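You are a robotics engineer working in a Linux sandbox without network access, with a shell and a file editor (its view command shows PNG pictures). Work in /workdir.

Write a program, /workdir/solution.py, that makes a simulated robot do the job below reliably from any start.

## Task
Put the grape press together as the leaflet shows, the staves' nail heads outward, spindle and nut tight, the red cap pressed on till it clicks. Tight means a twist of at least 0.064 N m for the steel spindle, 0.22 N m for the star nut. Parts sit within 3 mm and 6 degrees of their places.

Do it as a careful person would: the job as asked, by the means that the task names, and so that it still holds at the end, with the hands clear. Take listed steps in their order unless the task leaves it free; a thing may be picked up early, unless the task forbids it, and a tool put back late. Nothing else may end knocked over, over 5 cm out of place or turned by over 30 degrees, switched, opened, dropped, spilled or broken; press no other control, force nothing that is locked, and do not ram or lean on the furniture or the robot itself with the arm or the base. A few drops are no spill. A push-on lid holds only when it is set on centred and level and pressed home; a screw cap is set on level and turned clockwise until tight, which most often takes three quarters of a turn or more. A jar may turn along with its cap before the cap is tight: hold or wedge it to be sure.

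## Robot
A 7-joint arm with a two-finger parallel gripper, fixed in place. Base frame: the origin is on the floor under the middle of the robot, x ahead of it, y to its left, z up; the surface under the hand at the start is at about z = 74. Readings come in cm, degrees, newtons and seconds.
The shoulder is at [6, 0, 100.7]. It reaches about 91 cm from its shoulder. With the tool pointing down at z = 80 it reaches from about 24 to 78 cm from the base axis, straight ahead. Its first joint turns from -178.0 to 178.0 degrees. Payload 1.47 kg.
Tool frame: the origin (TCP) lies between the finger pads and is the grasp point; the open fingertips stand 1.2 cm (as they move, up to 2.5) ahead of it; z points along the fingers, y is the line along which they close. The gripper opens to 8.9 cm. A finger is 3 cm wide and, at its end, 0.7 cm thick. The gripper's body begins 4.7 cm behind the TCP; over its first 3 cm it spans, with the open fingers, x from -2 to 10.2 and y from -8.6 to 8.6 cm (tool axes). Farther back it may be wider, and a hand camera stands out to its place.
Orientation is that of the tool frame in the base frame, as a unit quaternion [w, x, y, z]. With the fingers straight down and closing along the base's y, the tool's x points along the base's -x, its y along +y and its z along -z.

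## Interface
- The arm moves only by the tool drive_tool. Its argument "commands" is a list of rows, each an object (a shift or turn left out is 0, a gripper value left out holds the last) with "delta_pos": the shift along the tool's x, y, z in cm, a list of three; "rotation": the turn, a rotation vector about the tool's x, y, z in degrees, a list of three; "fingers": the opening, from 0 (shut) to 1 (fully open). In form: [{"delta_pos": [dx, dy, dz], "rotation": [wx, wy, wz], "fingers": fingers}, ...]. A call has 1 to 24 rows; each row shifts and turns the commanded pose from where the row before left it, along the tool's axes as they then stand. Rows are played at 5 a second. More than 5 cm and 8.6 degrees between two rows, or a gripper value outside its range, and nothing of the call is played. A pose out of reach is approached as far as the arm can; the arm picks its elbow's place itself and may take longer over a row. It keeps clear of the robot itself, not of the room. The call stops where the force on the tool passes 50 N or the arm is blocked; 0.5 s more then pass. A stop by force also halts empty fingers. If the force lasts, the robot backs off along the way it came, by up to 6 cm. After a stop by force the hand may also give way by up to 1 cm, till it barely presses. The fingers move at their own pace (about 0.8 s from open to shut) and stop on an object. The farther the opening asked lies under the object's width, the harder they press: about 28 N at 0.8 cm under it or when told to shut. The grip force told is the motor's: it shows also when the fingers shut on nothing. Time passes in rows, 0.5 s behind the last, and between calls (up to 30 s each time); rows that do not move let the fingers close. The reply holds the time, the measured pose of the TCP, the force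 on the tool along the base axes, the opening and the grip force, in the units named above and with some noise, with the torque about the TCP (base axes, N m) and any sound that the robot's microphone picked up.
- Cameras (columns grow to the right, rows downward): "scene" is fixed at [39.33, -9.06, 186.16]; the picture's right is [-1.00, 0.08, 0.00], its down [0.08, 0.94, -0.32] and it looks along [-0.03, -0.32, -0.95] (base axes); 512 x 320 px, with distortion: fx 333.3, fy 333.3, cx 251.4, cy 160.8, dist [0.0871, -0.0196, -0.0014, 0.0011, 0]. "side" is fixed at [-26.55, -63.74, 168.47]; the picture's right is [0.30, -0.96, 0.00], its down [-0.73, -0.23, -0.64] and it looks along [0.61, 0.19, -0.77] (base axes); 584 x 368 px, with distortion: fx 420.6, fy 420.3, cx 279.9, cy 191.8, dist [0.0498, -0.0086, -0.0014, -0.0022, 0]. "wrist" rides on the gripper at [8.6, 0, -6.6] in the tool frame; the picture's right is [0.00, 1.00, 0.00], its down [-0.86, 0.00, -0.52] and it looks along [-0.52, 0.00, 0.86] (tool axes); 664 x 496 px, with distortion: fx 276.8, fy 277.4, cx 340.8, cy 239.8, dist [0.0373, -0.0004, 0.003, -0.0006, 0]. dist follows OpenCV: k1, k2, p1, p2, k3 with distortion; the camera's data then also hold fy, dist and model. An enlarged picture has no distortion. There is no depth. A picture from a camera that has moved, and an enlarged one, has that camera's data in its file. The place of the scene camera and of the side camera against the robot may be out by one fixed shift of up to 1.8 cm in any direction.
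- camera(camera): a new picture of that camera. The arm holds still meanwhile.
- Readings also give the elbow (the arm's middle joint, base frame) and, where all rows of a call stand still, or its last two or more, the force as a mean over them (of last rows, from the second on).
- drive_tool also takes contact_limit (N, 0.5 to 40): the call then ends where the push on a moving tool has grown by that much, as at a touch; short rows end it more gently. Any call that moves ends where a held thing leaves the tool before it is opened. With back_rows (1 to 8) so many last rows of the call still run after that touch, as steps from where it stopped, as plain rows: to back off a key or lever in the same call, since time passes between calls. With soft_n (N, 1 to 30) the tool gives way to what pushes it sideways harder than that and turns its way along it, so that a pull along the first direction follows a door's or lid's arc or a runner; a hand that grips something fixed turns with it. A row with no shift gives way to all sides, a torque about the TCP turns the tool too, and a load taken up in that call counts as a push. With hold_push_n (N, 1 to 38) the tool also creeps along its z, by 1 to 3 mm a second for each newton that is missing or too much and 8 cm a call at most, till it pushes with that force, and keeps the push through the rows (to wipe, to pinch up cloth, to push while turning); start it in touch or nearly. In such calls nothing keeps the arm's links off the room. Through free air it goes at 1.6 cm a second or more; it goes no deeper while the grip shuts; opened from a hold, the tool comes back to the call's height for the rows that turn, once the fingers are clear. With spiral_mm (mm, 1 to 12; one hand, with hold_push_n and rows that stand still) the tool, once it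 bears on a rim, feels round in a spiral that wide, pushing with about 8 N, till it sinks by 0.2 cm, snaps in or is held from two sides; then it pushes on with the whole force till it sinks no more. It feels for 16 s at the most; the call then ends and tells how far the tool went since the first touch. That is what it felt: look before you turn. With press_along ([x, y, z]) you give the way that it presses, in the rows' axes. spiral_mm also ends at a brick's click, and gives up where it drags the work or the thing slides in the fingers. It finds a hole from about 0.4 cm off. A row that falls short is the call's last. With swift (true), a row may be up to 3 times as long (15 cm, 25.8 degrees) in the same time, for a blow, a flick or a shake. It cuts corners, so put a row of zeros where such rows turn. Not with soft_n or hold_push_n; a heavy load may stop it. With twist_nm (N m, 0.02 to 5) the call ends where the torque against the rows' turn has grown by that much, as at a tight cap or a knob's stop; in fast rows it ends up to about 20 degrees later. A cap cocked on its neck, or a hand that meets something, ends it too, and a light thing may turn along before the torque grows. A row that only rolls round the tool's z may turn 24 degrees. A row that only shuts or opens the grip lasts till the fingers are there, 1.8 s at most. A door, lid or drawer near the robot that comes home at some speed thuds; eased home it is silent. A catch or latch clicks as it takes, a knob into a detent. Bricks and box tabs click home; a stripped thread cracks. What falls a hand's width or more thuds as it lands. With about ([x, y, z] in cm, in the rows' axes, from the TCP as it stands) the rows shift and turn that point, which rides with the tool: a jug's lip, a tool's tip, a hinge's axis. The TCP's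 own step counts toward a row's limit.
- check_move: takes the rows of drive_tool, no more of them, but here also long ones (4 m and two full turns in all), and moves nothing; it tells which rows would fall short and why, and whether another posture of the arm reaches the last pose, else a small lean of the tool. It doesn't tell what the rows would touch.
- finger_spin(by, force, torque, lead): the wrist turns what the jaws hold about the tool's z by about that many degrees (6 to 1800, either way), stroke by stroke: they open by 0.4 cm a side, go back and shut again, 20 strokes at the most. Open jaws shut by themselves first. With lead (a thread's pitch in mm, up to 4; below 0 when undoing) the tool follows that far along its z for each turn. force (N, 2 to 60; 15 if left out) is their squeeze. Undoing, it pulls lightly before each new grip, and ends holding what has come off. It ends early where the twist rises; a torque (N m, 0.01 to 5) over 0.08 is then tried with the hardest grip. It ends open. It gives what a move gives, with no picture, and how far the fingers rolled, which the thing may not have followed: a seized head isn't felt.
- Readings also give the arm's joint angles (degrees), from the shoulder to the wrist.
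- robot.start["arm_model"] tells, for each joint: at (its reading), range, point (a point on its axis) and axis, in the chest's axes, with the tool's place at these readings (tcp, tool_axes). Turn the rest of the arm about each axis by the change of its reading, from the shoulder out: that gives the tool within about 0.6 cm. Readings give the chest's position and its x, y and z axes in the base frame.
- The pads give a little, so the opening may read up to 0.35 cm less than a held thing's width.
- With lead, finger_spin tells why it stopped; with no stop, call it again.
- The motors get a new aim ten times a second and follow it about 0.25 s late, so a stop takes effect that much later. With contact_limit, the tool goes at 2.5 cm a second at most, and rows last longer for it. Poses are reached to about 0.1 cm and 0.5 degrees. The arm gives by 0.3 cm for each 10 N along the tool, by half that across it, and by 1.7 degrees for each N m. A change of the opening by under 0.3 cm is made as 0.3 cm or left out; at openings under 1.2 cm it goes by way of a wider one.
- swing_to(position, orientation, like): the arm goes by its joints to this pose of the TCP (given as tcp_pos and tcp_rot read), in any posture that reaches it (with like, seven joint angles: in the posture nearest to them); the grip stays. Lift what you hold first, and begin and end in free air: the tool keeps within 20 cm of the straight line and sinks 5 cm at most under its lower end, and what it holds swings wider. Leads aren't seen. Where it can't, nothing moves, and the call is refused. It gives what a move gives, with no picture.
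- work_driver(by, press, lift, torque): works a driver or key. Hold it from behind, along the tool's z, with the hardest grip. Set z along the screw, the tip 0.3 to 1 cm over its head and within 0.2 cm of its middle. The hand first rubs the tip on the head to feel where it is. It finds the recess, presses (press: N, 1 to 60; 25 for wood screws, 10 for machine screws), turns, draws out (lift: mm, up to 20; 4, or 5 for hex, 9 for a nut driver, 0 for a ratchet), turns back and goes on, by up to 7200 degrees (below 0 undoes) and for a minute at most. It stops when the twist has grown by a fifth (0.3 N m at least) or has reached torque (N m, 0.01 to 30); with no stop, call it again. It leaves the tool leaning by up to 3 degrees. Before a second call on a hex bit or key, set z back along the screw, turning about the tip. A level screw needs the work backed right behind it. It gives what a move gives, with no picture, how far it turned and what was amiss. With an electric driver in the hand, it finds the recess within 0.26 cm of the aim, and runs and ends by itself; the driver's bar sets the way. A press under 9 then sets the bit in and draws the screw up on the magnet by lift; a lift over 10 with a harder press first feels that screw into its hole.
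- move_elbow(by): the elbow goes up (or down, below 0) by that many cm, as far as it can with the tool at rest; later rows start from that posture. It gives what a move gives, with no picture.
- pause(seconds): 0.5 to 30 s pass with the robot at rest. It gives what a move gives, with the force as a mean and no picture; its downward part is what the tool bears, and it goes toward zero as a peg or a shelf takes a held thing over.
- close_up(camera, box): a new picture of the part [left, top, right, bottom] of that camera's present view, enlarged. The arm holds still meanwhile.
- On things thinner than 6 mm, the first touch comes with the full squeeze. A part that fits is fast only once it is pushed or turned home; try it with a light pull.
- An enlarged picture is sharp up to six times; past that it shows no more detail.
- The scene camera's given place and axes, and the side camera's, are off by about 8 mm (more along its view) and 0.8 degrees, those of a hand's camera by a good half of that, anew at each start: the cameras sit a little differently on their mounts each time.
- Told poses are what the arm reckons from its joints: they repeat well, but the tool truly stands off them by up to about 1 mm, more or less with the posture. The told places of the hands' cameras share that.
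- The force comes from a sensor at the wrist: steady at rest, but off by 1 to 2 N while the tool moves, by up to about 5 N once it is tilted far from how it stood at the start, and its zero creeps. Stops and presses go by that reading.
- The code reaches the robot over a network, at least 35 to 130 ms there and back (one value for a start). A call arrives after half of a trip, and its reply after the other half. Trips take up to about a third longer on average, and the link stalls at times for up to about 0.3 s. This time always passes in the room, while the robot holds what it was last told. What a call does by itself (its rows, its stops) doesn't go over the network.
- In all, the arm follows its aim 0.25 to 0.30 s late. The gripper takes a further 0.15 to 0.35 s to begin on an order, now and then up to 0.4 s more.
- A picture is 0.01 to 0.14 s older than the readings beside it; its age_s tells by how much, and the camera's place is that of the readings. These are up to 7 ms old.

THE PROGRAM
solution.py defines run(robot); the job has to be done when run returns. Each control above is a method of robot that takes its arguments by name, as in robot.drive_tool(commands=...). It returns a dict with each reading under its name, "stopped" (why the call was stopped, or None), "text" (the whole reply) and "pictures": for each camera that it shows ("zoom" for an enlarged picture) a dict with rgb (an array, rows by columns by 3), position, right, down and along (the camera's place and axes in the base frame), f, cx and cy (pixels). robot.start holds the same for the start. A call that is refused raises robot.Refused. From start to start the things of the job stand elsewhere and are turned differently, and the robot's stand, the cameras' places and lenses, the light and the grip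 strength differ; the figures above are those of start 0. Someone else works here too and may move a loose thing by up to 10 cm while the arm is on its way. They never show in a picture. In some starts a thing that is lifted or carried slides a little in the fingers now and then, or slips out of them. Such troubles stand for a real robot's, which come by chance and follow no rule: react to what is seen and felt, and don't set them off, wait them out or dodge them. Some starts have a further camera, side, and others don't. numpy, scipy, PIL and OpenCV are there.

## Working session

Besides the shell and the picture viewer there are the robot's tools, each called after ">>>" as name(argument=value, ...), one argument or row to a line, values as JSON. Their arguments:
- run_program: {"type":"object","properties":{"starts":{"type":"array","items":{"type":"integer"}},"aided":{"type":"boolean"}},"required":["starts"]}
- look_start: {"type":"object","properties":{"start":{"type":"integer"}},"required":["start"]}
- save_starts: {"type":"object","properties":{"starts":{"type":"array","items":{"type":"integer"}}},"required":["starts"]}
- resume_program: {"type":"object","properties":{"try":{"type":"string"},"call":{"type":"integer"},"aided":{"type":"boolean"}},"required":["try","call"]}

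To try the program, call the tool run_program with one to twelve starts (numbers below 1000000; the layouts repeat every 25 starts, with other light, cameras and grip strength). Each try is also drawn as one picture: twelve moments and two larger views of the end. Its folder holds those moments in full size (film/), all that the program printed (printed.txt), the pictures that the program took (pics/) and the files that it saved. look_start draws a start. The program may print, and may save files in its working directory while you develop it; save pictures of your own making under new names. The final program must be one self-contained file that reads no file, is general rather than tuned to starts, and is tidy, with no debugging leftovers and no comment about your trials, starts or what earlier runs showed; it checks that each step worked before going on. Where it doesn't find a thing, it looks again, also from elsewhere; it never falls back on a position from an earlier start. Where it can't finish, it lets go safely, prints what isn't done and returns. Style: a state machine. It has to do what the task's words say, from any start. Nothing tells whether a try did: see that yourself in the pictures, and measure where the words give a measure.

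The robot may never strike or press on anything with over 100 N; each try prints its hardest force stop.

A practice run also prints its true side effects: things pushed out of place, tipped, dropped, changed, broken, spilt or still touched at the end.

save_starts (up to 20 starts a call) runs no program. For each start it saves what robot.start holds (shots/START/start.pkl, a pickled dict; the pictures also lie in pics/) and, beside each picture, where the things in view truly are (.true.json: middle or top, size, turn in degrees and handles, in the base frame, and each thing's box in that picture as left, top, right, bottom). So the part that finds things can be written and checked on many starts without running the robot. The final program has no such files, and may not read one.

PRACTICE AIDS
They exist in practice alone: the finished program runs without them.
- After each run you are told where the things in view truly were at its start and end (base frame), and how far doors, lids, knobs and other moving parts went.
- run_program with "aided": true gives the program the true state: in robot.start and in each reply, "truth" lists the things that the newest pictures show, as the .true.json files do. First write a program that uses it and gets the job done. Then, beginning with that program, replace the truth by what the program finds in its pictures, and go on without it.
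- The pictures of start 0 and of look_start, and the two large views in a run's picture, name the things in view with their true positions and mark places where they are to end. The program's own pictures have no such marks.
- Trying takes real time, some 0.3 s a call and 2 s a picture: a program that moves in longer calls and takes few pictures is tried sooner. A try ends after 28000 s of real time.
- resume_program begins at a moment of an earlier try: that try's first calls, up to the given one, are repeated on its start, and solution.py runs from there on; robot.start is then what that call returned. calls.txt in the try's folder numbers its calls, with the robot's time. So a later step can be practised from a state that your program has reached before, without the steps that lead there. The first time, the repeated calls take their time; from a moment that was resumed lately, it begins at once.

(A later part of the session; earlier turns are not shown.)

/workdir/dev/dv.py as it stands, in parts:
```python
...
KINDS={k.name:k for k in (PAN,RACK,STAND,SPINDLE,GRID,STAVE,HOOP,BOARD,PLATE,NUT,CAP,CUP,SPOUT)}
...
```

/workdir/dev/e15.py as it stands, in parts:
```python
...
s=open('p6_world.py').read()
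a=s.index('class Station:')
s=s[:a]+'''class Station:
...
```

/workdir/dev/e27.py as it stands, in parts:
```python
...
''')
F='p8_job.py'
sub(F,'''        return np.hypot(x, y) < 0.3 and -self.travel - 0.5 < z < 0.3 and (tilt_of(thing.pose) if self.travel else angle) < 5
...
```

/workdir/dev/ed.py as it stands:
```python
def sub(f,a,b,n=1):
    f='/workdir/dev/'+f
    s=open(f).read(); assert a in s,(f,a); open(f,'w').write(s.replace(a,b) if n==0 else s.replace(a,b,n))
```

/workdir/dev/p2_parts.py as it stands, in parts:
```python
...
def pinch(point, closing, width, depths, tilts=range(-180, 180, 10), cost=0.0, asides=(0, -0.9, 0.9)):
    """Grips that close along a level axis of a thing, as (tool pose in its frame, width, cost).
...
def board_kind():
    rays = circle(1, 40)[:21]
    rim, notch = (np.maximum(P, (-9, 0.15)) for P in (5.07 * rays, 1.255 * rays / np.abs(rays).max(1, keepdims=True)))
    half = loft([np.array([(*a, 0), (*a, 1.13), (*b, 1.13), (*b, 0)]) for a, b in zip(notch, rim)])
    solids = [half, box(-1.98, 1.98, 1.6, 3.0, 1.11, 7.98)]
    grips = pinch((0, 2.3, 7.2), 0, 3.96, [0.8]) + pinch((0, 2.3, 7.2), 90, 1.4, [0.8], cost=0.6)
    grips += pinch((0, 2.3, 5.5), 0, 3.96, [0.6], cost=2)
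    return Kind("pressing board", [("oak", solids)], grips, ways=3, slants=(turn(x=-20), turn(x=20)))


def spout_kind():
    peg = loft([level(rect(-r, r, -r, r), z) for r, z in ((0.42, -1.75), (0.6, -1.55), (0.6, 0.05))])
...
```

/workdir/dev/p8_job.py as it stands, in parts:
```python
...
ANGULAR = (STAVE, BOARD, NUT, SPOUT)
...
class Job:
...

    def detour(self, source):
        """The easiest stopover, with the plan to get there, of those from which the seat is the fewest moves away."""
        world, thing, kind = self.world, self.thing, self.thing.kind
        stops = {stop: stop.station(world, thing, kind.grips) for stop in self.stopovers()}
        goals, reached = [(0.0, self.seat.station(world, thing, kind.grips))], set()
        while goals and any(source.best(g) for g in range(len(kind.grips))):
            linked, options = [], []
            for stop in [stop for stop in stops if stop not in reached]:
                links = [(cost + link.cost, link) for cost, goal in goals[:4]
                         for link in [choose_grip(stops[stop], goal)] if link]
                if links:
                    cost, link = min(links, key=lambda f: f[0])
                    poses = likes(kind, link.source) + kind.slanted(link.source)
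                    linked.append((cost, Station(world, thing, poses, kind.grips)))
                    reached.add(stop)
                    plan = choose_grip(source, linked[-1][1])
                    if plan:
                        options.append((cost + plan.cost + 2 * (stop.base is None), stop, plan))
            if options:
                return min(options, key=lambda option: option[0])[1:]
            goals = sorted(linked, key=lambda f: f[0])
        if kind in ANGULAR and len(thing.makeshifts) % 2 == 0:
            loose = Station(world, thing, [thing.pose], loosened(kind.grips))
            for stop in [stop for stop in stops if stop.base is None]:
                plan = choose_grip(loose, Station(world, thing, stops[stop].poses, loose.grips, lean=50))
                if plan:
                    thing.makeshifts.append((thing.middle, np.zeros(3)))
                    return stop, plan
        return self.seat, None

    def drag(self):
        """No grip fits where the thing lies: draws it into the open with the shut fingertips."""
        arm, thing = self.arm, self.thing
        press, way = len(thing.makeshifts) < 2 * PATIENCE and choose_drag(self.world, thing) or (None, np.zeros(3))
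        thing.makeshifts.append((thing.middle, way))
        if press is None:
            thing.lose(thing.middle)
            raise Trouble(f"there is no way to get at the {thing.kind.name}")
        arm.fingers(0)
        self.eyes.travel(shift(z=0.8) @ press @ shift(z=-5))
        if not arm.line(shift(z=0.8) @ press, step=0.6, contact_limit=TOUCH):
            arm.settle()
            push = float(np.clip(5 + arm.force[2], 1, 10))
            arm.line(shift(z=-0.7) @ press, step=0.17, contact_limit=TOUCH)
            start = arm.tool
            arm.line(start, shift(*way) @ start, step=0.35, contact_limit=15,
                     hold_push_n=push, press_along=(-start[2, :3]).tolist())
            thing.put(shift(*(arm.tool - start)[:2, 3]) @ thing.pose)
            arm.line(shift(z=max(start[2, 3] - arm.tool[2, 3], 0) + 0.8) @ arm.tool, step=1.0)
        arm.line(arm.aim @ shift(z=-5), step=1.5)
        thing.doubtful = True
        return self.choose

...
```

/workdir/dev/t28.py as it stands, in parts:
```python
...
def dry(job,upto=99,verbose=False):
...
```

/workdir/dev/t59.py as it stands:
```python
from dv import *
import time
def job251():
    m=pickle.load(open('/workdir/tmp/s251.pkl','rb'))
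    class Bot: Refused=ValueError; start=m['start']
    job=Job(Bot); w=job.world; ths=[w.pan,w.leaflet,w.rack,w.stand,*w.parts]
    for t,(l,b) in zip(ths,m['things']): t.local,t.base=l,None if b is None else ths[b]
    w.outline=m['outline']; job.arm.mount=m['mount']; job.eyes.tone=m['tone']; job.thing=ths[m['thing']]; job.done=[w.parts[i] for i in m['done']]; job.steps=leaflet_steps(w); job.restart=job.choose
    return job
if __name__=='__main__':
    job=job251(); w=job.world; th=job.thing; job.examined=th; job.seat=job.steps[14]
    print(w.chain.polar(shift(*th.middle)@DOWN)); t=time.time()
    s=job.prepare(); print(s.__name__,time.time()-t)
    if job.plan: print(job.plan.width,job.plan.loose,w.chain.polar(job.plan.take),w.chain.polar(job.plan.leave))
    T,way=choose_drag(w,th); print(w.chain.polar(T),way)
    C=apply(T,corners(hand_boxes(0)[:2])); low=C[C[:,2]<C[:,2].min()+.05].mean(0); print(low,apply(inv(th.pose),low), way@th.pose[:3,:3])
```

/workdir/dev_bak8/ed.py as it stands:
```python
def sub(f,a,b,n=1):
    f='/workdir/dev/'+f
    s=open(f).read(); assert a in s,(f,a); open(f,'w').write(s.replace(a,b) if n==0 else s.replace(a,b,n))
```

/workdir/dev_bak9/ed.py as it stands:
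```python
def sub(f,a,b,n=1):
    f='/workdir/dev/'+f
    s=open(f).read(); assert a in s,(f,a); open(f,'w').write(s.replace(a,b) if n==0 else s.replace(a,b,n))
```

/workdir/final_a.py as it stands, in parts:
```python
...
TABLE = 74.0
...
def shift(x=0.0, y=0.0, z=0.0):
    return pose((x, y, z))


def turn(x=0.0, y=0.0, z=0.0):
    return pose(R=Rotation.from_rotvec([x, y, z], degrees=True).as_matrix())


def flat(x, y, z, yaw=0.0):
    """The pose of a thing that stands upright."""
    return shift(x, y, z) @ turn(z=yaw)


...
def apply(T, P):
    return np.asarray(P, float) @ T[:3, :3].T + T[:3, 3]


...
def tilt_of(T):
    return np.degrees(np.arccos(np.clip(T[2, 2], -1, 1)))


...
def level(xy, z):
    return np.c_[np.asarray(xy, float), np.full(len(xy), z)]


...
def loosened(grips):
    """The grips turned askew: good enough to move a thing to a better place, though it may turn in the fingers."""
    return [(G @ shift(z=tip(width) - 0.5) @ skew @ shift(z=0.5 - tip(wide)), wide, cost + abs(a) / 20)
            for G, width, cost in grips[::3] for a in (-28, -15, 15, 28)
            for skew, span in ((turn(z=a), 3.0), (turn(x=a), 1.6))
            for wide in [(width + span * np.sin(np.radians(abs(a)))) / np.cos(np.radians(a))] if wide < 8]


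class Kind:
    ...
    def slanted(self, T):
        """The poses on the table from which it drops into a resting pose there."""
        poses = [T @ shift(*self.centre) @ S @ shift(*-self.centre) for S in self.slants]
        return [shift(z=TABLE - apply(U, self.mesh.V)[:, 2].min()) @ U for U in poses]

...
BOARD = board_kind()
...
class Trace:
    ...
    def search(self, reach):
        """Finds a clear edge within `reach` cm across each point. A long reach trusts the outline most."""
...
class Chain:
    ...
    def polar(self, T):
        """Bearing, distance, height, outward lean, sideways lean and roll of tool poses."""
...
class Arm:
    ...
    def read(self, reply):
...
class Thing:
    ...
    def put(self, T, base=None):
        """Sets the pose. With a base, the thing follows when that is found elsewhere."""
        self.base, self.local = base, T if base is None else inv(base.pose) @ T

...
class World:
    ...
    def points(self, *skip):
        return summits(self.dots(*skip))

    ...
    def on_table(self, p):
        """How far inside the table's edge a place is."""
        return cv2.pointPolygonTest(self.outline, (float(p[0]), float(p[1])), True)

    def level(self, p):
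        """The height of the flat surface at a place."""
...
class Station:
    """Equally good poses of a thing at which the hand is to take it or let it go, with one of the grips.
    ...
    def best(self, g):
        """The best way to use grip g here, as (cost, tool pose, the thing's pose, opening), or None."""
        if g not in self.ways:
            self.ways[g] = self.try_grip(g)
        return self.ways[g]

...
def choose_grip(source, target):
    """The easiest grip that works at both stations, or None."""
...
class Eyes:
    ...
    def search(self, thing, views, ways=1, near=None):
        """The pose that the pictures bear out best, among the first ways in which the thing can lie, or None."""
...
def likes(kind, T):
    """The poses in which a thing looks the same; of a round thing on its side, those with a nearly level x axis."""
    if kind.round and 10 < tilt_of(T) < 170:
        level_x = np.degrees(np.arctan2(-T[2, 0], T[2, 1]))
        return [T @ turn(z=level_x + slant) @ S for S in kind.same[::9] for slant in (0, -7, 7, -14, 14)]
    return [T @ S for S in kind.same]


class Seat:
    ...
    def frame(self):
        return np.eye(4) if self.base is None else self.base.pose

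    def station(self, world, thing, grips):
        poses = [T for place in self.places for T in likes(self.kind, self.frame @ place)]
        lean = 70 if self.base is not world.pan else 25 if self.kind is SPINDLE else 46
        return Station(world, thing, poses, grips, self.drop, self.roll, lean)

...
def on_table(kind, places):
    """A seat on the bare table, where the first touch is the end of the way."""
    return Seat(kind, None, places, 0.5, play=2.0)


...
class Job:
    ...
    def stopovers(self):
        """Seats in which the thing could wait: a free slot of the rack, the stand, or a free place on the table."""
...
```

View /workdir/tmp/m.png

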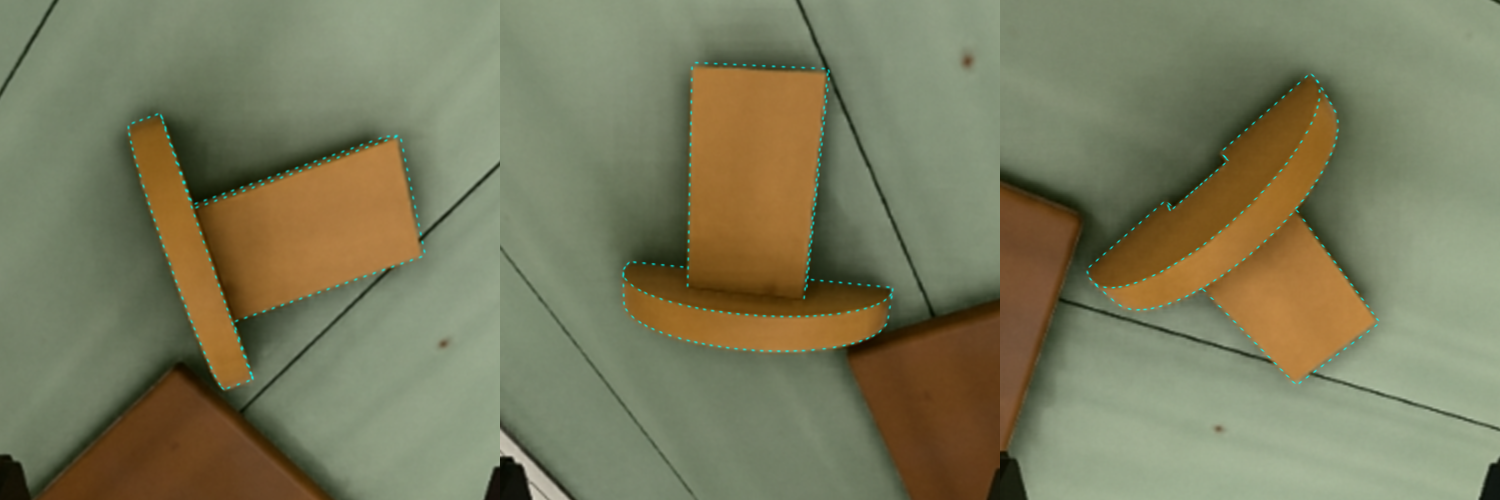

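```bash
cd /workdir/dev; cat > t60.py <<'E'
import glob,re,numpy as np,os
def vec(s): return np.array([float(x) for x in s.split()])
for f in sorted(glob.glob('/workdir/runs/03[1-9]_*/log.txt')+glob.glob('/workdir/runs/04*/log.txt')):
    L=open(f).read().split('\n')
    for i,l in enumerate(L):
        m=re.search(r'\] drag \[(.*?)\] z \[(.*?)\]',l)
        if m and 'DRAG' in L[i+1]:
            d=re.findall(r'\[(.*?)\]',L[i+1]); o=next((x for x in L[i+2:i+200] if x.strip().startswith('out ')),None)
            if o:
                p=vec(re.findall(r'\[(.*?)\]',o)[0]); a=vec(m[1])
                print(f.split('/')[-2],o.split()[1],'z %.1f'%a[2],vec(d[0])[3:5],'asked %.1f'%np.linalg.norm(vec(d[1])),'moved %.1f'%np.linalg.norm((p-a)[:2]))
E
python t60.py
cp -r /workdir/dev /workdir/dev_bak10 2>/dev/null
python - <<'E'
import sys; sys.path.insert(0,'/workdir/dev')
from ed import sub
sub('/workdir/dev/p2_parts.py','''    grips += pinch((0, 2.3, 5.5), 0, 3.96, [0.6], cost=2)
''','''    grips += pinch((0, 2.3, 5.5), 0, 3.96, [0.6], cost=2)
    edges = [turn(z=a) @ shift(y=4.45) for a in (0, -35, 35, -65, 65)] + [flat(x, 0.8, 0, 180) for x in (-3.2, 3.2)]
    grips += [(edge @ shift(z=0.565) @ turn(x=-90) @ G, width, cost) for edge in edges
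              for G, width, cost in pinch((0, 0, 0), 90, 1.13, [0.6], range(-40, 41, 10), 3.5, (0,))]
''')
E
python t59.py
```

```text
031_start125 spindle z 74.6 [20.  0.] asked 6.0 moved 4.4
031_start125 cap z 75.0 [0. 0.] asked 4.0 moved 3.8
031_start125 cap z 75.0 [ 0. -0.] asked 2.0 moved 1.8
031_start125 cap z 75.0 [0. 0.] asked 2.0 moved 1.8
031_start125 cap z 75.0 [ 0. -0.] asked 2.0 moved 1.8
031_start125 cap z 75.0 [ 0. -0.] asked 2.0 moved 1.7
031_start125 cap z 75.0 [ 0. -0.] asked 2.0 moved 0.8
031_start125 cap z 75.0 [0. 0.] asked 2.0 moved 1.7
031_start125 cap z 75.0 [0. 0.] asked 2.0 moved 1.8
031_start125 cap z 75.0 [0. 0.] asked 2.0 moved 1.9
031_start125 cap z 75.0 [ 0. -0.] asked 2.0 moved 1.9
031_start125 cap z 75.0 [ 0. -0.] asked 2.0 moved 1.8
031_start125 cap z 75.0 [ 0. -0.] asked 2.0 moved 1.9
031_start125 cap z 75.0 [ 0. -0.] asked 2.0 moved 1.7
031_start125 cap z 75.0 [ 0. -0.] asked 2.0 moved 1.7
031_start125 cap z 75.0 [0. 0.] asked 2.0 moved 1.7
031_start125 cap z 75.0 [ 0. -0.] asked 2.0 moved 1.7
031_start125 cap z 75.0 [ 0. -0.] asked 2.0 moved 1.8
031_start125 cap z 75.0 [0. 0.] asked 2.0 moved 1.8
031_start125 cap z 75.0 [0. 0.] asked 2.0 moved 1.7
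031_start125 cap z 75.0 [0. 0.] asked 2.0 moved 1.8
031_start125 cap z 75.0 [0. 0.] asked 2.0 moved 1.9
031_start125 cap z 75.0 [ 0. -0.] asked 2.0 moved 1.8
031_start125 cap z 75.0 [ 0. -0.] asked 2.0 moved 1.8
031_start125 cap z 75.0 [0. 0.] asked 2.0 moved 1.8
031_start125 cap z 75.0 [0. 0.] asked 2.0 moved 1.9
031_start125 cap z 75.0 [ 0. -0.] asked 2.0 moved 1.8
031_start125 cap z 75.0 [0. 0.] asked 2.0 moved 1.8
031_start125 cap z 75.0 [ 0. -0.] asked 2.0 moved 1.7
031_start125 cap z 75.0 [ 0. -0.] asked 2.0 moved 1.8
031_start125 cap z 75.0 [0. 0.] asked 2.0 moved 1.8
031_start125 cup z 75.0 [ 0. -0.] asked 2.0 moved 11.4
031_start126 pressing z 75.8 [0. 0.] asked 2.0 moved 1.3
031_start126 pressing z 75.9 [0. 0.] asked 2.0 moved 0.6
031_start126 pressing z 76.7 [0. 0.] asked 6.0 moved 0.1
031_start126 pressing z 75.8 [20.  0.] asked 12.0 moved 11.8
031_start126 pressing z 75.8 [0. 0.] asked 8.0 moved 7.6
031_start126 cap z 75.0 [0. 0.] asked 2.0 moved 1.8
031_start126 cap z 75.0 [20.  0.] asked 16.0 moved 0.3
031_start126 cap z 75.0 [0. 0.] asked 2.0 moved 1.8
031_start126 cap z 75.0 [0. 0.] asked 2.0 moved 1.9
031_start126 cap z 75.0 [0. 0.] asked 2.0 moved 2.0
031_start126 cap z 75.0 [0. 0.] asked 2.0 moved 1.7
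031_start126 cap z 75.0 [ 0. -0.] asked 2.0 moved 1.8
031_start126 cap z 75.0 [ 0. -0.] asked 2.0 moved 1.8
031_start126 cap z 75.0 [ 0. -0.] asked 2.0 moved 1.8
031_start126 cap z 75.0 [0. 0.] asked 2.0 moved 1.8
031_start126 cap z 75.0 [0. 0.] asked 2.0 moved 1.8
031_start126 cap z 75.0 [0. 0.] asked 2.0 moved 1.9
031_start126 cap z 75.0 [0. 0.] asked 4.0 moved 3.7
031_start126 cap z 75.0 [ 0. -0.] asked 2.0 moved 2.0
031_start126 cap z 75.0 [ 0. -0.] asked 2.0 moved 1.9
031_start126 cap z 75.0 [20.  0.] asked 16.0 moved 0.1
031_start129 stave z 74.5 [0. 0.] asked 16.0 moved 16.3
031_start129 cap z 75.0 [ 0. -0.] asked 16.0 moved 15.6
031_start129 cap z 75.0 [0. 0.] asked 2.0 moved 1.9
031_start129 cap z 75.0 [0. 0.] asked 2.0 moved 2.0
031_start129 cap z 75.0 [0. 0.] asked 2.0 moved 1.9
031_start129 cap z 75.0 [0. 0.] asked 2.0 moved 2.0
031_start129 cap z 75.1 [0. 0.] asked 2.0 moved 1.9
031_start129 cap z 75.0 [0. 0.] asked 2.0 moved 2.0
031_start129 cap z 75.2 [ 0. -0.] asked 2.0 moved 1.9
031_start129 cap z 75.0 [ 0. -0.] asked 2.0 moved 1.8
031_start129 cap z 75.0 [ 0. -0.] asked 2.0 moved 1.7
031_start129 cap z 75.0 [ 0. -0.] asked 2.0 moved 2.0
031_start129 cap z 75.0 [0. 0.] asked 2.0 moved 1.8
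031_start129 cap z 75.0 [ 0. -0.] asked 2.0 moved 0.3
031_start129 cap z 75.0 [ 0. -0.] asked 2.0 moved 1.8
031_start129 cap z 75.0 [ 0. -0.] asked 2.0 moved 1.7
031_start129 cap z 75.0 [ 0. -0.] asked 2.0 moved 1.6
031_start129 cap z 75.0 [ 0. -0.] asked 2.0 moved 1.9
031_start129 cap z 75.0 [ 0. -0.] asked 2.0 moved 1.7
031_start129 cap z 75.0 [ 0. -0.] asked 2.0 moved 1.7
031_start129 cap z 75.0 [ 0. -0.] asked 2.0 moved 2.0
031_start129 cap z 75.1 [0. 0.] asked 2.0 moved 1.9
031_start129 cap z 75.0 [0. 0.] asked 2.0 moved 1.9
031_start129 cap z 75.0 [0. 0.] asked 2.0 moved 1.8
031_start129 cap z 75.0 [ 0. -0.] asked 2.0 moved 1.9
031_start129 cap z 75.0 [ 0. -0.] asked 2.0 moved 1.8
031_start129 cap z 75.0 [0. 0.] asked 2.0 moved 1.8
031_start129 cap z 75.0 [0. 0.] asked 2.0 moved 1.8
031_start129 cap z 75.2 [ 0. -0.] asked 2.0 moved 1.8
031_start129 cap z 75.0 [ 0. -0.] asked 2.0 moved 1.9
031_start129 cap z 75.0 [ 0. -0.] asked 2.0 moved 1.9
031_start129 cup z 75.0 [ 0. -0.] asked 2.0 moved 28.1
031_start132 drain z 76.4 [ 0. -0.] asked 8.0 moved 7.7
031_start132 drain z 76.3 [0. 0.] asked 2.0 moved 1.6
031_start132 drain z 76.5 [0. 0.] asked 2.0 moved 1.6
031_start132 drain z 76.4 [0. 0.] asked 2.0 moved 1.8
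031_start132 drain z 76.4 [ 0. -0.] asked 2.0 moved 1.8
031_start132 drain z 76.4 [0. 0.] asked 2.0 moved 1.9
031_start132 drain z 76.5 [0. 0.] asked 2.0 moved 1.7
031_start132 drain z 76.4 [ 0. -0.] asked 2.0 moved 1.6
031_start132 drain z 76.4 [0. 0.] asked 2.0 moved 2.0
031_start132 drain z 76.4 [0. 0.] asked 2.0 moved 1.7
031_start132 drain z 76.6 [0. 0.] asked 2.0 moved 3.5
031_start132 drain z 76.4 [0. 0.] asked 2.0 moved 1.8
031_start132 drain z 76.4 [0. 0.] asked 2.0 moved 2.0
031_start132 drain z 76.4 [0. 0.] asked 2.0 moved 2.0
031_start132 drain z 76.4 [0. 0.] asked 2.0 moved 1.9
031_start132 drain z 76.3 [0. 0.] asked 2.0 moved 1.8
031_start132 drain z 76.3 [0. 0.] asked 2.0 moved 1.9
031_start132 drain z 76.5 [0. 0.] asked 2.0 moved 1.3
031_start132 cap z 76.4 [ 0. -0.] asked 6.0 moved 0.1
031_start132 cap z 76.4 [0. 0.] asked 6.0 moved 0.9
031_start133 pressing z 76.3 [-0.  0.] asked 10.0 moved 1.3
031_start133 pressing z 76.2 [ 0. -0.] asked 10.0 moved 6.5
031_start133 pressing z 76.2 [ 0. -0.] asked 2.0 moved 1.4
031_start133 pressing z 76.2 [ 0. -0.] asked 2.0 moved 1.9
031_start134 pressing z 77.1 [-0.  0.] asked 14.0 moved 6.0
031_start134 cap z 75.9 [-21.  39.] asked 10.0 moved 9.4
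031_start134 cap z 76.0 [40.  1.] asked 16.0 moved 0.1
031_start134 cap z 76.0 [-1. 54.] asked 10.0 moved 5.0
031_start134 cap z 79.4 [19. 41.] asked 12.0 moved 1.4
031_start135 cap z 75.0 [ 0. -0.] asked 2.0 moved 1.9
031_start135 cap z 75.0 [ 0. -0.] asked 2.0 moved 1.9
031_start135 cap z 75.0 [0. 0.] asked 2.0 moved 1.8
031_start135 cap z 75.0 [ 0. -0.] asked 2.0 moved 1.9
031_start135 cap z 75.0 [0. 0.] asked 2.0 moved 1.9
031_start135 cap z 75.0 [0. 0.] asked 2.0 moved 2.1
031_start135 cap z 75.0 [ 0. -0.] asked 2.0 moved 2.0
031_start135 cap z 75.0 [0. 0.] asked 2.0 moved 1.8
031_start135 cap z 75.0 [0. 0.] asked 2.0 moved 1.8
031_start135 cap z 75.0 [0. 0.] asked 2.0 moved 1.9
031_start135 cap z 75.0 [ 0. -0.] asked 2.0 moved 1.8
031_start135 cap z 75.0 [ 0. -0.] asked 2.0 moved 1.9
031_start135 cap z 75.0 [ 0. -0.] asked 2.0 moved 1.8
031_start135 cap z 75.0 [ 0. -0.] asked 2.0 moved 1.9
031_start135 cap z 75.0 [0. 0.] asked 2.0 moved 1.9
031_start135 cap z 75.0 [0. 0.] asked 2.0 moved 2.0
031_start135 cap z 75.0 [ 0. -0.] asked 2.0 moved 1.9
031_start135 cap z 75.0 [0. 0.] asked 2.0 moved 1.9
031_start135 cap z 75.0 [ 0. -0.] asked 2.0 moved 1.9
031_start135 cap z 75.0 [0. 0.] asked 2.0 moved 1.9
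031_start135 cap z 75.0 [0. 0.] asked 2.0 moved 1.7
031_start135 cap z 75.0 [0. 0.] asked 2.0 moved 1.9
031_start135 cap z 75.0 [0. 0.] asked 2.0 moved 1.9
031_start135 cap z 75.0 [ 0. -0.] asked 2.0 moved 2.1
031_start135 cap z 75.0 [ 0. -0.] asked 2.0 moved 1.7
031_start135 cap z 75.0 [0. 0.] asked 2.0 moved 1.9
031_start135 cap z 75.0 [ 0. -0.] asked 2.0 moved 1.7
031_start135 cap z 75.0 [ 0. -0.] asked 2.0 moved 1.8
031_start135 cap z 75.0 [0. 0.] asked 2.0 moved 1.7
031_start135 cap z 75.0 [0. 0.] asked 2.0 moved 1.8
031_start136 cap z 75.0 [40. -0.] asked 16.0 moved 11.1
032_start150 pressing z 75.8 [ 0. -0.] asked 8.0 moved 6.4
032_start151 pressing z 76.5 [40.  0.] asked 16.0 moved 16.0
032_start151 cap z 76.1 [40.  1.] asked 12.0 moved 12.4
032_start151 cap z 76.6 [-20.  -1.] asked 10.0 moved 14.0
032_start151 cap z 75.8 [40.  1.] asked 10.0 moved 13.1
032_start151 cap z 76.1 [-2. 54.] asked 12.0 moved 1.1
032_start151 cap z 79.5 [  0. -20.] asked 10.0 moved 8.8
032_start151 cap z 79.5 [20.  0.] asked 14.0 moved 0.0
032_start151 cap z 79.3 [0. 0.] asked 12.0 moved 18.5
032_start151 spout z 76.1 [19. 40.] asked 16.0 moved 21.9
032_start152 cap z 75.0 [ 0. -0.] asked 2.0 moved 1.9
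032_start152 cap z 75.0 [ 0. -0.] asked 2.0 moved 1.8
032_start152 cap z 75.0 [0. 0.] asked 2.0 moved 1.8
032_start152 cap z 75.0 [ 0. -0.] asked 2.0 moved 0.8
032_start153 cap z 75.0 [ 0. -0.] asked 14.0 moved 14.0
032_start153 cap z 75.0 [ 0. -0.] asked 2.0 moved 1.9
032_start153 cap z 75.0 [0. 0.] asked 2.0 moved 1.6
032_start153 cap z 75.0 [ 0. -0.] asked 2.0 moved 1.9
032_start155 pressing z 76.2 [20. -0.] asked 6.0 moved 5.5
032_start155 pressing z 76.2 [20. -0.] asked 4.0 moved 1.9
032_start156 cap z 76.1 [-20.  -0.] asked 10.0 moved 14.9
032_start156 cap z 75.9 [-20.  -0.] asked 16.0 moved 10.9
032_start156 cap z 76.3 [-20.  -0.] asked 10.0 moved 14.9
032_start156 cap z 76.1 [-2. 54.] asked 16.0 moved 0.1
032_start156 cap z 76.1 [-2. 54.] asked 16.0 moved 14.1
032_start156 spout z 75.3 [20.  0.] asked 2.0 moved 2.0
032_start156 spout z 75.3 [20.  0.] asked 2.0 moved 1.8
032_start156 spout z 75.3 [20. -0.] asked 2.0 moved 1.7
032_start156 spout z 75.3 [20. -0.] asked 2.0 moved 1.8
032_start156 spout z 75.3 [20.  0.] asked 2.0 moved 1.7
032_start156 spout z 75.3 [20.  0.] asked 2.0 moved 1.7
032_start156 spout z 75.3 [20. -0.] asked 2.0 moved 1.9
032_start156 spout z 75.3 [20. -0.] asked 2.0 moved 1.8
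032_start158 cap z 76.2 [-2. 54.] asked 10.0 moved 15.0
032_start158 cap z 75.9 [40.  1.] asked 12.0 moved 11.7
032_start158 cap z 75.9 [ 19. -40.] asked 8.0 moved 0.4
032_start158 cap z 76.0 [40.  1.] asked 16.0 moved 17.6
032_start158 cap z 76.9 [40.  0.] asked 10.0 moved 17.6
032_start158 cap z 76.2 [-1. 40.] asked 16.0 moved 8.5
032_start158 spout z 75.2 [20. -0.] asked 8.0 moved 1.3
032_start158 spout z 75.2 [20. -0.] asked 12.0 moved 4.2
033_start186 cap z 75.8 [18. 55.] asked 10.0 moved 4.6
033_start186 cap z 76.3 [ -1. -54.] asked 16.0 moved 22.5
033_start186 cap z 76.0 [40. -1.] asked 10.0 moved 14.9
033_start186 cap z 75.9 [40. -1.] asked 10.0 moved 2.1
033_start186 cap z 76.8 [-21. -39.] asked 8.0 moved 0.2
[  26.21    75.666   75.86     0.      -0.    -153.79 ]
drag 1.8874080181121826
[25.282 77.203 79.135 19.997  0.324 -0.929] [-8.485 -8.485  0.   ]
[75.292 32.708 76.333] [1.188 3.    3.4  ] [-10.323   1.269   5.986]Traceback (most recent call last):
  File "<stdin>", line 3, in <module>
  File "/workdir/dev/ed.py", line 3, in sub
    s=open(f).read(); assert a in s,(f,a); open(f,'w').write(s.replace(a,b) if n==0 else s.replace(a,b,n))
      ~~~~^^^
FileNotFoundError: [Errno 2] No such file or directory: '/workdir/dev//workdir/dev/p2_parts.py'
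```

```bash
cd /workdir/dev; python - <<'E'
from ed import sub
sub('p2_parts.py','''    grips += pinch((0, 2.3, 5.5), 0, 3.96, [0.6], cost=2)
''','''    grips += pinch((0, 2.3, 5.5), 0, 3.96, [0.6], cost=2)
    edges = [turn(z=a) @ shift(y=4.45) for a in (0, -35, 35, -65, 65)] + [flat(x, 0.8, 0, 180) for x in (-3.2, 3.2)]
    grips += [(edge @ shift(z=0.565) @ turn(x=-90) @ G, width, cost) for edge in edges
              for G, width, cost in pinch((0, 0, 0), 90, 1.13, [0.6], range(-40, 41, 10), 3.5, (0,))]
''')
E
python t59.py
cat > t61.py <<'E'
"""How a dropped part would be fetched from random places and ways of lying: t61.py KIND n [old]"""
from t59 import *
from t28 import dry
from collections import Counter
from multiprocessing import Pool
name,n=sys.argv[1],int(sys.argv[2]); kind=KINDS[name]
if len(sys.argv)>3: kind.grips=[g for g in kind.grips if g[1]!=1.13]
def one(seed):
    rng=np.random.default_rng(seed); job=job251(); w=job.world
    k=max(i for i,s in enumerate(job.steps) if s.kind is kind)
    for t in w.parts:
        if t in job.done[k:]: t.put(None)
    job.done=job.done[:k]
    for seat in job.steps[len(job.done):k]:
        t=next(t for t in w.parts if t.kind is seat.kind and t not in job.done); t.put(shift(z=-seat.travel)@seat.frame@seat.places[0],w.pan); job.done.append(t)
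    if not job.done: job.done=[]; job.arrange=job.next_step
    th=next(t for t in w.parts if t.kind is kind and t not in job.done); th.put(None); P=w.points()
    while True:
        r=rng.integers(len(kind.rests)); b,d=np.radians(rng.uniform(8,36)),rng.uniform(62,86)
        T=flat(6+d*np.cos(b),d*np.sin(b),TABLE,rng.uniform(0,360))@kind.rests[r]
        if w.on_table(T[:3,3])>5 and KDTree(P[:,:2]).query(apply(T,kind.dots)[:,:2])[0].min()>.4 and w.level(T[:3,3])==TABLE: break
    th.put(T); job.examined=th; t=time.time()
    return int(r),round(d),dry(job,k+1),round(time.time()-t)
with Pool(8) as p: R=p.map(one,range(n),1)
print(name,Counter(('ok%d'%len(o) if not o[-1][:2].isupper() else o[-1][:7]) for r,d,o,t in R))
for r,d,o,t in R:
    if o[-1][:2].isupper() or '-v' in os.environ.get('V',''): print('  ',r,d,o,t)
E
nproc; export OMP_NUM_THREADS=1 OPENBLAS_NUM_THREADS=1; time python t61.py "pressing board" 48 old; time V=-v python t61.py "pressing board" 48
```

```text
[  26.21    75.666   75.86     0.      -0.    -153.79 ]
approach 3.0776896476745605
1.13 False [27.8   72.394 79.075 36.685  1.962 17.247] [88.397 60.382 79.081 35.286 -6.034 -4.145]
[25.282 77.203 79.135 19.997  0.324 -0.929] [-8.485 -8.485  0.   ]
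[75.292 32.708 76.333] [1.188 3.    3.4  ] [-10.323   1.269   5.986]
2
pressing board Counter({'ok2': 21, 'DRAG pr': 14, 'ok3': 9, 'ok1': 3, 'ok4': 1})
   2 82 ['DRAG pressing board'] 9
   2 81 ['DRAG pressing board'] 9
   2 85 ['DRAG pressing board'] 8
   2 81 ['DRAG pressing board'] 9
   2 82 ['DRAG pressing board'] 9
   2 81 ['DRAG pressing board'] 9
   2 82 ['DRAG pressing board'] 9
   1 76 ['DRAG pressing board'] 8
   1 80 ['DRAG pressing board'] 9
   1 78 ['DRAG pressing board'] 9
   1 83 ['DRAG pressing board'] 8
   1 85 ['DRAG pressing board'] 8
   2 77 ['DRAG pressing board'] 15
   2 80 ['DRAG pressing board'] 12
pressing board Counter({'ok2': 23, 'ok3': 13, 'DRAG pr': 8, 'ok1': 3, 'ok4': 1})
   2 63 ['boar>20(w4.0 -8,-36|2,-50)[14s]', 'boar(w4.0 -2,20|0,0)'] 17
   1 72 ['boar>20(w4.0 61,13|18,-9)[12s]', 'boar(w4.0 0,0|20,-2)'] 14
   2 82 ['boar>106~(w1.6 19,5|19,4)[17s]', 'boar>20(w4.0 6,-46|2,-40)[13s]', 'boar(w4.0 -2,20|0,0)'] 32
   2 81 ['boar>106~(w1.6 18,6|-14,13)[17s]', 'DRAG pressing board'] 30
   2 85 ['boar>106~(w2.9 42,-8|14,-41)[18s]', 'DRAG pressing board'] 31
   2 71 ['boar>106~(w1.6 8,-6|-8,6)[17s]', 'DRAG pressing board'] 30
   1 71 ['boar>101(w4.0 7,4|4,7)[17s]', 'boar>20(w4.0 -6,-10|70,4)[9s]', 'boar(w4.0 0,0|20,-2)'] 28
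   2 81 ['boar>106~(w2.0 25,5|14,-22)[18s]', 'boar>20(w4.0 -22,-52|2,-30)[14s]', 'boar(w4.0 -2,20|0,0)'] 34
   1 73 ['boar>121(w4.0 18,-4|-1,-2)[16s]', 'boar>121[13s]', 'boar>20(w4.0 62,4|21,-34)[10s]', 'boar(w4.0 5,-8|30,-3)'] 41
   1 76 ['boar>20(w4.0 42,-5|20,-35)[10s]', 'boar(w4.0 5,-8|30,-3)'] 13
   2 82 ['boar>106~(w2.0 26,2|14,-22)[17s]', 'boar>20(w4.0 -22,-52|2,-30)[14s]', 'boar(w4.0 -2,20|0,0)'] 33
   0 76 ['boar>0(w1.4 20,-4|17,10)[10s]', 'boar'] 12
   0 68 ['boar'] 2
   2 81 ['boar>106~(w2.0 23,12|14,-22)[18s]', 'boar>20(w4.0 -22,-52|2,-30)[14s]', 'boar(w4.0 -2,20|0,0)'] 34
   0 79 ['boar>20(w4.0 19,7|0,0)[12s]', 'boar(w4.0 20,1|0,0)'] 13
   2 66 ['boar>106~(w1.6 4,9|-8,6)[16s]', 'DRAG pressing board'] 30
   1 64 ['boar>20(w4.0 -12,-3|70,4)[11s]', 'boar(w4.0 0,0|20,-2)'] 13
   2 75 ['boar>106~(w4.9 6,4|1,-7)[18s]', 'boar>20(w4.0 6,-46|2,-40)[13s]', 'boar(w4.0 -2,20|0,0)'] 33
   1 84 ['boar>20(w4.0 30,12|50,3)[12s]', 'boar(w4.0 0,0|20,-2)'] 14
   1 79 ['boar>20(w4.0 52,-5|22,20)[11s]', 'boar(w4.0 0,0|20,-2)'] 14
   2 65 ['boar>20(w4.0 8,46|2,-40)[13s]', 'boar(w4.0 -2,20|0,0)'] 15
   0 79 ['boar>0(w1.4 20,2|17,10)[10s]', 'boar'] 12
   2 64 ['boar>106~(w1.6 6,8|-8,6)[17s]', 'DRAG pressing board'] 31
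   2 82 ['boar>106~(w2.0 25,5|14,-22)[18s]', 'boar>20(w4.0 -22,-52|2,-30)[14s]', 'boar(w4.0 -2,20|0,0)'] 34
   1 76 ['boar>81(w1.1 21,-18|24,10)[16s]', 'boar(w4.0 -2,-42|40,-3)'] 17
   1 67 ['boar>101[18s]', 'boar>20(w4.0 -6,-10|70,4)[9s]', 'boar(w4.0 0,0|20,-2)'] 29
   2 64 ['boar>106~(w1.6 3,9|-8,6)[16s]', 'DRAG pressing board'] 29
   0 65 ['boar'] 2
   1 80 ['boar>81(w1.1 18,5|15,-7)[16s]', 'boar>20(w4.0 -5,32|30,2)[12s]', 'boar(w4.0 0,0|20,-2)'] 30
   2 74 ['boar>20(w4.0 35,-11|2,-50)[13s]', 'boar(w4.0 -2,20|0,0)'] 15
   0 83 ['boar(w4.0 40,-2|40,-3)'] 2
   1 78 ['boar>81(w1.1 20,-19|24,10)[17s]', 'boar(w4.0 -2,-42|40,-3)'] 19
   2 71 ['boar>20(w4.0 57,2|2,-30)[13s]', 'boar(w4.0 -2,20|0,0)'] 15
   2 84 ['boar>20(w4.0 34,-15|2,-50)[12s]', 'boar(w4.0 -2,20|0,0)'] 14
   0 81 ['boar>20(w4.0 27,13|-10,-1)[10s]', 'boar(w4.0 20,1|0,0)'] 11
   0 84 ['boar>0~(w5.3 34,-4|9,33)[8s]', 'boar'] 10
   1 83 ['boar>101~(w2.1 27,-8|4,28)[9s]', 'boar>20(w4.0 7,-10|70,4)[11s]', 'boar(w4.0 0,0|20,-2)'] 22
   2 73 ['boar>106~(w1.6 17,-9|19,4)[16s]', 'boar>20(w4.0 6,-46|2,-40)[12s]', 'boar(w4.0 -2,20|0,0)'] 29
   0 79 ['boar>0(w1.4 25,17|30,2)[10s]', 'boar'] 13
   2 65 ['boar>20(w4.0 47,-2|2,-40)[12s]', 'boar(w4.0 -2,20|0,0)'] 14
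   1 85 ['boar>81(w1.1 36,6|35,-6)[15s]', 'boar>20(w4.0 -5,32|30,2)[10s]', 'boar(w4.0 0,0|20,-2)'] 26
   2 77 ['boar>106~(w2.1 14,4|2,14)[16s]', 'DRAG pressing board'] 26
   0 83 ['boar>20(w4.0 31,-26|11,-17)[9s]', 'boar(w4.0 -11,17|0,0)'] 12
   1 73 ['boar>20(w4.0 7,10|70,4)[11s]', 'boar(w4.0 0,0|20,-2)'] 13
   2 72 ['boar>106~(w1.6 17,-9|19,4)[15s]', 'boar>20(w4.0 6,-46|2,-40)', 'boar(w4.0 -2,20|0,0)'] 20
   2 80 ['DRAG pressing board'] 14
   1 69 ['boar>20(w4.0 6,-10|70,4)[11s]', 'boar(w4.0 0,0|20,-2)'] 12
   1 66 ['boar>20(w4.0 11,-5|70,4)[10s]', 'boar(w4.0 0,0|20,-2)'] 11
real	1m34.859s
user	3m3.229s
sys	0m0.790s

real	2m6.258s
user	4m4.735s
sys	0m0.722s
```

```bash
cd /workdir/dev; export OMP_NUM_THREADS=1 OPENBLAS_NUM_THREADS=1; sed -i 's/Pool(8)/Pool(2)/' t61.py; V=-v python t61.py "pressing board" 48 old | grep "^   2"
cat > t62.py <<'E'
from t59 import *
job=job251(); w=job.world; th=job.thing; job.seat=job.steps[14]; kind=BOARD
stops={s:s.station(w,th,kind.grips) for s in job.stopovers()}
goals,reached=[(0.0,job.seat.station(w,th,kind.grips))],set(); lv=0
while goals:
    linked=[]; lv+=1
    for stop in [s for s in stops if s not in reached]:
        links=[(c+l.cost,l) for c,g in goals[:4] for l in [choose_grip(stops[stop],g)] if l]
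        if links:
            c,l=min(links,key=lambda f:f[0]); linked.append((c,Station(w,th,likes(kind,l.source)+kind.slanted(l.source),kind.grips))); reached.add(stop)
            print(lv,'%.1f'%c,'tilt %d'%tilt_of(l.source),l.source[:2,3].round(),'w',l.width,w.chain.polar(l.take).round(),w.chain.polar(l.leave).round())
    goals=sorted(linked,key=lambda f:f[0])
print([(round(tilt_of(s.places[0])),s.places[0][:2,3].round()) for s in stops if s not in reached])
E
python t62.py
```

```text
   2 63 ['boar>20(w4.0 -8,-36|2,-50)', 'boar(w4.0 -2,20|0,0)'] 4
   2 82 ['DRAG pressing board'] 2
   2 81 ['DRAG pressing board'] 2
   2 85 ['DRAG pressing board'] 2
   2 71 ['boar>106~(w4.9 4,5|1,-7)', 'boar>20(w4.0 6,-46|2,-40)', 'boar(w4.0 -2,20|0,0)'] 8
   2 81 ['DRAG pressing board'] 2
   2 82 ['DRAG pressing board'] 2
   2 81 ['DRAG pressing board'] 2
   2 66 ['boar>106~', 'boar>20(w4.0 6,-46|2,-40)', 'boar(w4.0 -2,20|0,0)'] 7
   2 75 ['boar>106~(w4.9 6,4|1,-7)', 'boar>20(w4.0 6,-46|2,-40)', 'boar(w4.0 -2,20|0,0)'] 7
   2 65 ['boar>20(w4.0 8,46|2,-40)', 'boar(w4.0 -2,20|0,0)'] 3
   2 64 ['boar>106~', 'boar>20(w4.0 6,-46|2,-40)', 'boar(w4.0 -2,20|0,0)'] 6
   2 82 ['DRAG pressing board'] 2
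   2 64 ['boar>106~', 'boar>20(w4.0 6,-46|2,-40)', 'boar(w4.0 -2,20|0,0)'] 6
   2 74 ['boar>20(w4.0 35,-11|2,-50)', 'boar(w4.0 -2,20|0,0)'] 3
   2 71 ['boar>20(w4.0 57,2|2,-30)', 'boar(w4.0 -2,20|0,0)'] 3
   2 84 ['boar>20(w4.0 34,-15|2,-50)', 'boar(w4.0 -2,20|0,0)'] 3
   2 73 ['boar>106~(w4.9 6,12|-2,13)', 'boar>20(w4.0 6,-46|2,-40)', 'boar(w4.0 -2,20|0,0)'] 7
   2 65 ['boar>20(w4.0 47,-2|2,-40)', 'boar(w4.0 -2,20|0,0)'] 3
   2 77 ['DRAG pressing board'] 3
   2 72 ['boar>106~(w4.9 6,12|-2,13)', 'boar>20(w4.0 6,-46|2,-40)', 'boar(w4.0 -2,20|0,0)'] 6
   2 80 ['DRAG pressing board'] 3
1 1.7 tilt 0 [38. 34.] w 3.96 [48. 46. 83. -0.  0. 48.] [47. 61. 91. -0.  0.  5.]
1 1.7 tilt 0 [36. 36.] w 3.96 [ 49.  46.  83.  -0.  -0. -41.] [47. 61. 91. -0.  0.  5.]
1 3.0 tilt 0 [34. 33.] w 3.96 [  49.   44.   83.    0.   -0. -161.] [47. 61. 91. -0.  0.  5.]
1 1.8 tilt 0 [32. 40.] w 3.96 [58. 47. 83. -0.  0. 58.] [47. 61. 91. -0.  0.  5.]
1 1.6 tilt 0 [32. 41.] w 3.96 [58. 47. 83. -0.  0. 28.] [47. 61. 91. -0.  0.  5.]
1 2.0 tilt 0 [28. 40.] w 3.96 [  60.   46.   83.    0.   -0. -120.] [47. 61. 91. -0.  0.  5.]
1 2.0 tilt 0 [12. 63.] w 3.96 [ 86.  64.  83.   0.   0. 116.] [47. 61. 91. -0.  0.  5.]
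1 1.6 tilt 0 [11. 66.] w 3.96 [86. 65. 83. -0.  0. 26.] [47. 61. 91. -0.  0.  5.]
1 1.5 tilt 0 [10. 66.] w 3.96 [86. 65. 83. -0. -0. -4.] [47. 61. 91. -0.  0.  5.]
1 1.9 tilt 0 [ 8. 64.] w 3.96 [ 87.  64.  83.   0.  -0. -93.] [47. 61. 91. -0.  0.  5.]
2 7.2 tilt 101 [33. 39.] w 3.96 [ 48.  44.  77.   4.  11. 108.] [86. 63. 81. 70.  4. -4.]
2 6.9 tilt 101 [10. 67.] w 3.96 [86. 60. 77. 62.  4. -4.] [  87.   64.   81.   18.   -9. -153.]
2 7.0 tilt 101 [ 7. 64.] w 3.96 [83. 64. 77. -1. 12. 83.] [86. 63. 81. 70.  4. -4.]
2 7.0 tilt 101 [13. 63.] w 3.96 [ 89.  66.  77.  -6. -10. -61.] [86. 63. 81. 70.  4. -4.]
2 7.0 tilt 101 [13. 64.] w 3.96 [ 89.  64.  77.   0. -12. -91.] [86. 63. 81. 70.  4. -4.]
2 7.3 tilt 101 [29. 45.] w 3.96 [ 57.  47.  77.   5.  11. 117.] [86. 63. 81. 70.  4. -4.]
2 7.3 tilt 101 [33. 43.] w 3.96 [  62.   46.   77.   10.   -6. -148.] [86. 63. 81. 70.  4. -4.]
[(107, array([36., 32.])), (107, array([38., 34.])), (107, array([35., 35.])), (107, array([30., 38.])), (107, array([29., 41.])), (107, array([29., 39.])), (107, array([10., 62.])), (107, array([12., 64.])), (107, array([10., 66.])), (107, array([ 8., 64.]))]
```

```bash
cd /workdir/dev; export OMP_NUM_THREADS=1 OPENBLAS_NUM_THREADS=1; python - <<'E'
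from ed import sub
s=open('p8_job.py').read()
a=s.index('    def detour(self, source):'); b=s.index('    def drag(self):')
new='''    def first_leg(self, source, stops, breadth):
        """The easiest stopover, with the plan to get there, of those from which the seat is the fewest moves away."""
        world, thing, kind = self.world, self.thing, self.thing.kind
        goals, reached = [(0.0, self.seat.station(world, thing, kind.grips))], set()
        while goals and any(source.best(g) for g in range(len(kind.grips))):
            linked, options = [], []
            for stop in [stop for stop in stops if stop not in reached]:
                links = [(cost + link.cost, link) for cost, goal in goals[:breadth]
                         for link in [choose_grip(stops[stop], goal)] if link]
                if links:
                    cost, link = min(links, key=lambda f: f[0])
                    poses = likes(kind, link.source) + kind.slanted(link.source)
                    linked.append((cost, Station(world, thing, poses, kind.grips)))
                    reached.add(stop)
                    plan = choose_grip(source, linked[-1][1])
                    if plan:
                        options.append((cost + plan.cost + 2 * (stop.base is None), stop, plan))
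            if options:
                return min(options, key=lambda option: option[0])[1:]
            goals = sorted(linked, key=lambda f: f[0])
        return None

    def detour(self, source):
        """A stopover and the plan to get there: on a sure way to the seat, or else anywhere with a grip askew."""
        world, thing, kind = self.world, self.thing, self.thing.kind
        stops = {stop: stop.station(world, thing, kind.grips) for stop in self.stopovers()}
        leg = self.first_leg(source, stops, 4) or self.first_leg(source, stops, 12)
        if leg is None and kind in ANGULAR and len(thing.makeshifts) % 2 == 0:
            loose = Station(world, thing, [thing.pose], loosened(kind.grips))
            for stop in [stop for stop in stops if stop.base is None]:
                plan = choose_grip(loose, Station(world, thing, stops[stop].poses, loose.grips, lean=50))
                if plan:
                    thing.makeshifts.append((thing.middle, np.zeros(3)))
                    return stop, plan
        return leg or (self.seat, None)

'''
open('p8_job.py','w').write(s[:a]+new+s[b:])
E
time V=-v python t61.py "pressing board" 48 | grep -v "^   0"
```

```text
pressing board Counter({'ok2': 23, 'ok3': 20, 'ok1': 3, 'ok4': 2})
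   2 63 ['boar>20(w4.0 -8,-36|2,-50)', 'boar(w4.0 -2,20|0,0)'] 3
   1 72 ['boar>20(w4.0 61,13|18,-9)', 'boar(w4.0 0,0|20,-2)'] 3
   2 82 ['boar>86(w1.1 24,-9|-5,20)[6s]', 'boar>20(w4.0 67,5|0,0)', 'boar(w4.0 20,1|0,0)'] 8
   2 81 ['boar>86(w1.1 15,21|-3,-20)[6s]', 'boar>20(w4.0 67,5|0,0)', 'boar(w4.0 20,1|0,0)'] 8
   2 85 ['boar>86(w1.1 32,-11|-7,29)[6s]', 'boar>20(w4.0 67,5|0,0)', 'boar(w4.0 20,1|0,0)'] 8
   2 71 ['boar>86(w4.0 17,20|7,0)[6s]', 'boar>20(w4.0 67,5|0,0)', 'boar(w4.0 20,1|0,0)'] 8
   1 71 ['boar>101(w4.0 7,4|4,7)', 'boar>20(w4.0 -6,-10|70,4)', 'boar(w4.0 0,0|20,-2)'] 6
   2 81 ['boar>86(w1.1 19,-3|-4,10)[7s]', 'boar>20(w4.0 67,5|0,0)', 'boar(w4.0 20,1|0,0)'] 9
   1 73 ['boar>121(w4.0 18,-4|-1,-2)', 'boar>121', 'boar>20(w4.0 62,4|21,-34)', 'boar(w4.0 5,-8|30,-3)'] 8
   1 76 ['boar>20(w4.0 42,-5|20,-35)', 'boar(w4.0 5,-8|30,-3)'] 3
   2 82 ['boar>86(w1.1 26,2|-5,20)[7s]', 'boar>20(w4.0 67,5|0,0)', 'boar(w4.0 20,1|0,0)'] 9
   2 81 ['boar>86(w1.1 23,12|-5,20)[7s]', 'boar>20(w4.0 67,5|0,0)', 'boar(w4.0 20,1|0,0)'] 9
   2 66 ['boar>106[6s]', 'boar>20(w4.0 57,4|2,-30)', 'boar(w4.0 -2,20|0,0)'] 9
   1 64 ['boar>20(w4.0 -12,-3|70,4)', 'boar(w4.0 0,0|20,-2)'] 3
   2 75 ['boar>86(w4.0 23,14|7,0)[6s]', 'boar>20(w4.0 67,5|0,0)', 'boar(w4.0 20,1|0,0)'] 8
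   1 84 ['boar>20(w4.0 30,12|50,3)', 'boar(w4.0 0,0|20,-2)'] 3
   1 79 ['boar>20(w4.0 52,-5|22,20)', 'boar(w4.0 0,0|20,-2)'] 3
   2 65 ['boar>20(w4.0 8,46|2,-40)', 'boar(w4.0 -2,20|0,0)'] 3
   2 64 ['boar>106(w4.0 -5,5|7,0)[6s]', 'boar>20(w4.0 57,4|2,-30)', 'boar(w4.0 -2,20|0,0)'] 9
   2 82 ['boar>86(w1.1 25,5|-5,20)[6s]', 'boar>20(w4.0 67,5|0,0)', 'boar(w4.0 20,1|0,0)'] 8
   1 76 ['boar>81(w1.1 21,-18|24,10)', 'boar(w4.0 -2,-42|40,-3)'] 3
   1 67 ['boar>101', 'boar>20(w4.0 -6,-10|70,4)', 'boar(w4.0 0,0|20,-2)'] 5
   2 64 ['boar>86(w1.1 -15,7|-3,0)[6s]', 'boar>20(w4.0 67,5|0,0)', 'boar(w4.0 20,1|0,0)'] 8
   1 80 ['boar>81(w1.1 18,5|15,-7)', 'boar>20(w4.0 -5,32|30,2)', 'boar(w4.0 0,0|20,-2)'] 6
   2 74 ['boar>20(w4.0 35,-11|2,-50)', 'boar(w4.0 -2,20|0,0)'] 3
   1 78 ['boar>81(w1.1 20,-19|24,10)', 'boar(w4.0 -2,-42|40,-3)'] 4
   2 71 ['boar>20(w4.0 57,2|2,-30)', 'boar(w4.0 -2,20|0,0)'] 3
   2 84 ['boar>20(w4.0 34,-15|2,-50)', 'boar(w4.0 -2,20|0,0)'] 3
   1 83 ['boar>101~(w2.1 27,-8|4,28)', 'boar>20(w4.0 7,-10|70,4)', 'boar(w4.0 0,0|20,-2)'] 4
   2 73 ['boar>86(w1.1 2,-19|-4,10)[6s]', 'boar>20(w4.0 67,5|0,0)', 'boar(w4.0 20,1|0,0)'] 8
   2 65 ['boar>20(w4.0 47,-2|2,-40)', 'boar(w4.0 -2,20|0,0)'] 3
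   1 85 ['boar>81(w1.1 36,6|35,-6)', 'boar>20(w4.0 -5,32|30,2)', 'boar(w4.0 0,0|20,-2)'] 6
   2 77 ['boar>126(w4.0 21,-9|-3,0)', 'boar>20(w4.0 57,4|3,-50)', 'boar(w4.0 -2,20|0,0)'] 8
   1 73 ['boar>20(w4.0 7,10|70,4)', 'boar(w4.0 0,0|20,-2)'] 3
   2 72 ['boar>86(w1.1 1,-19|-4,10)[6s]', 'boar>20(w4.0 67,5|0,0)', 'boar(w4.0 20,1|0,0)'] 8
   2 80 ['boar>126(w4.0 33,0|0,13)', 'boar>126', 'boar>20(w4.0 57,4|3,-50)', 'boar(w4.0 -2,20|0,0)'] 14
   1 69 ['boar>20(w4.0 6,-10|70,4)', 'boar(w4.0 0,0|20,-2)'] 3
   1 66 ['boar>20(w4.0 11,-5|70,4)', 'boar(w4.0 0,0|20,-2)'] 3
real	2m2.421s
user	3m58.970s
sys	0m0.391s
```

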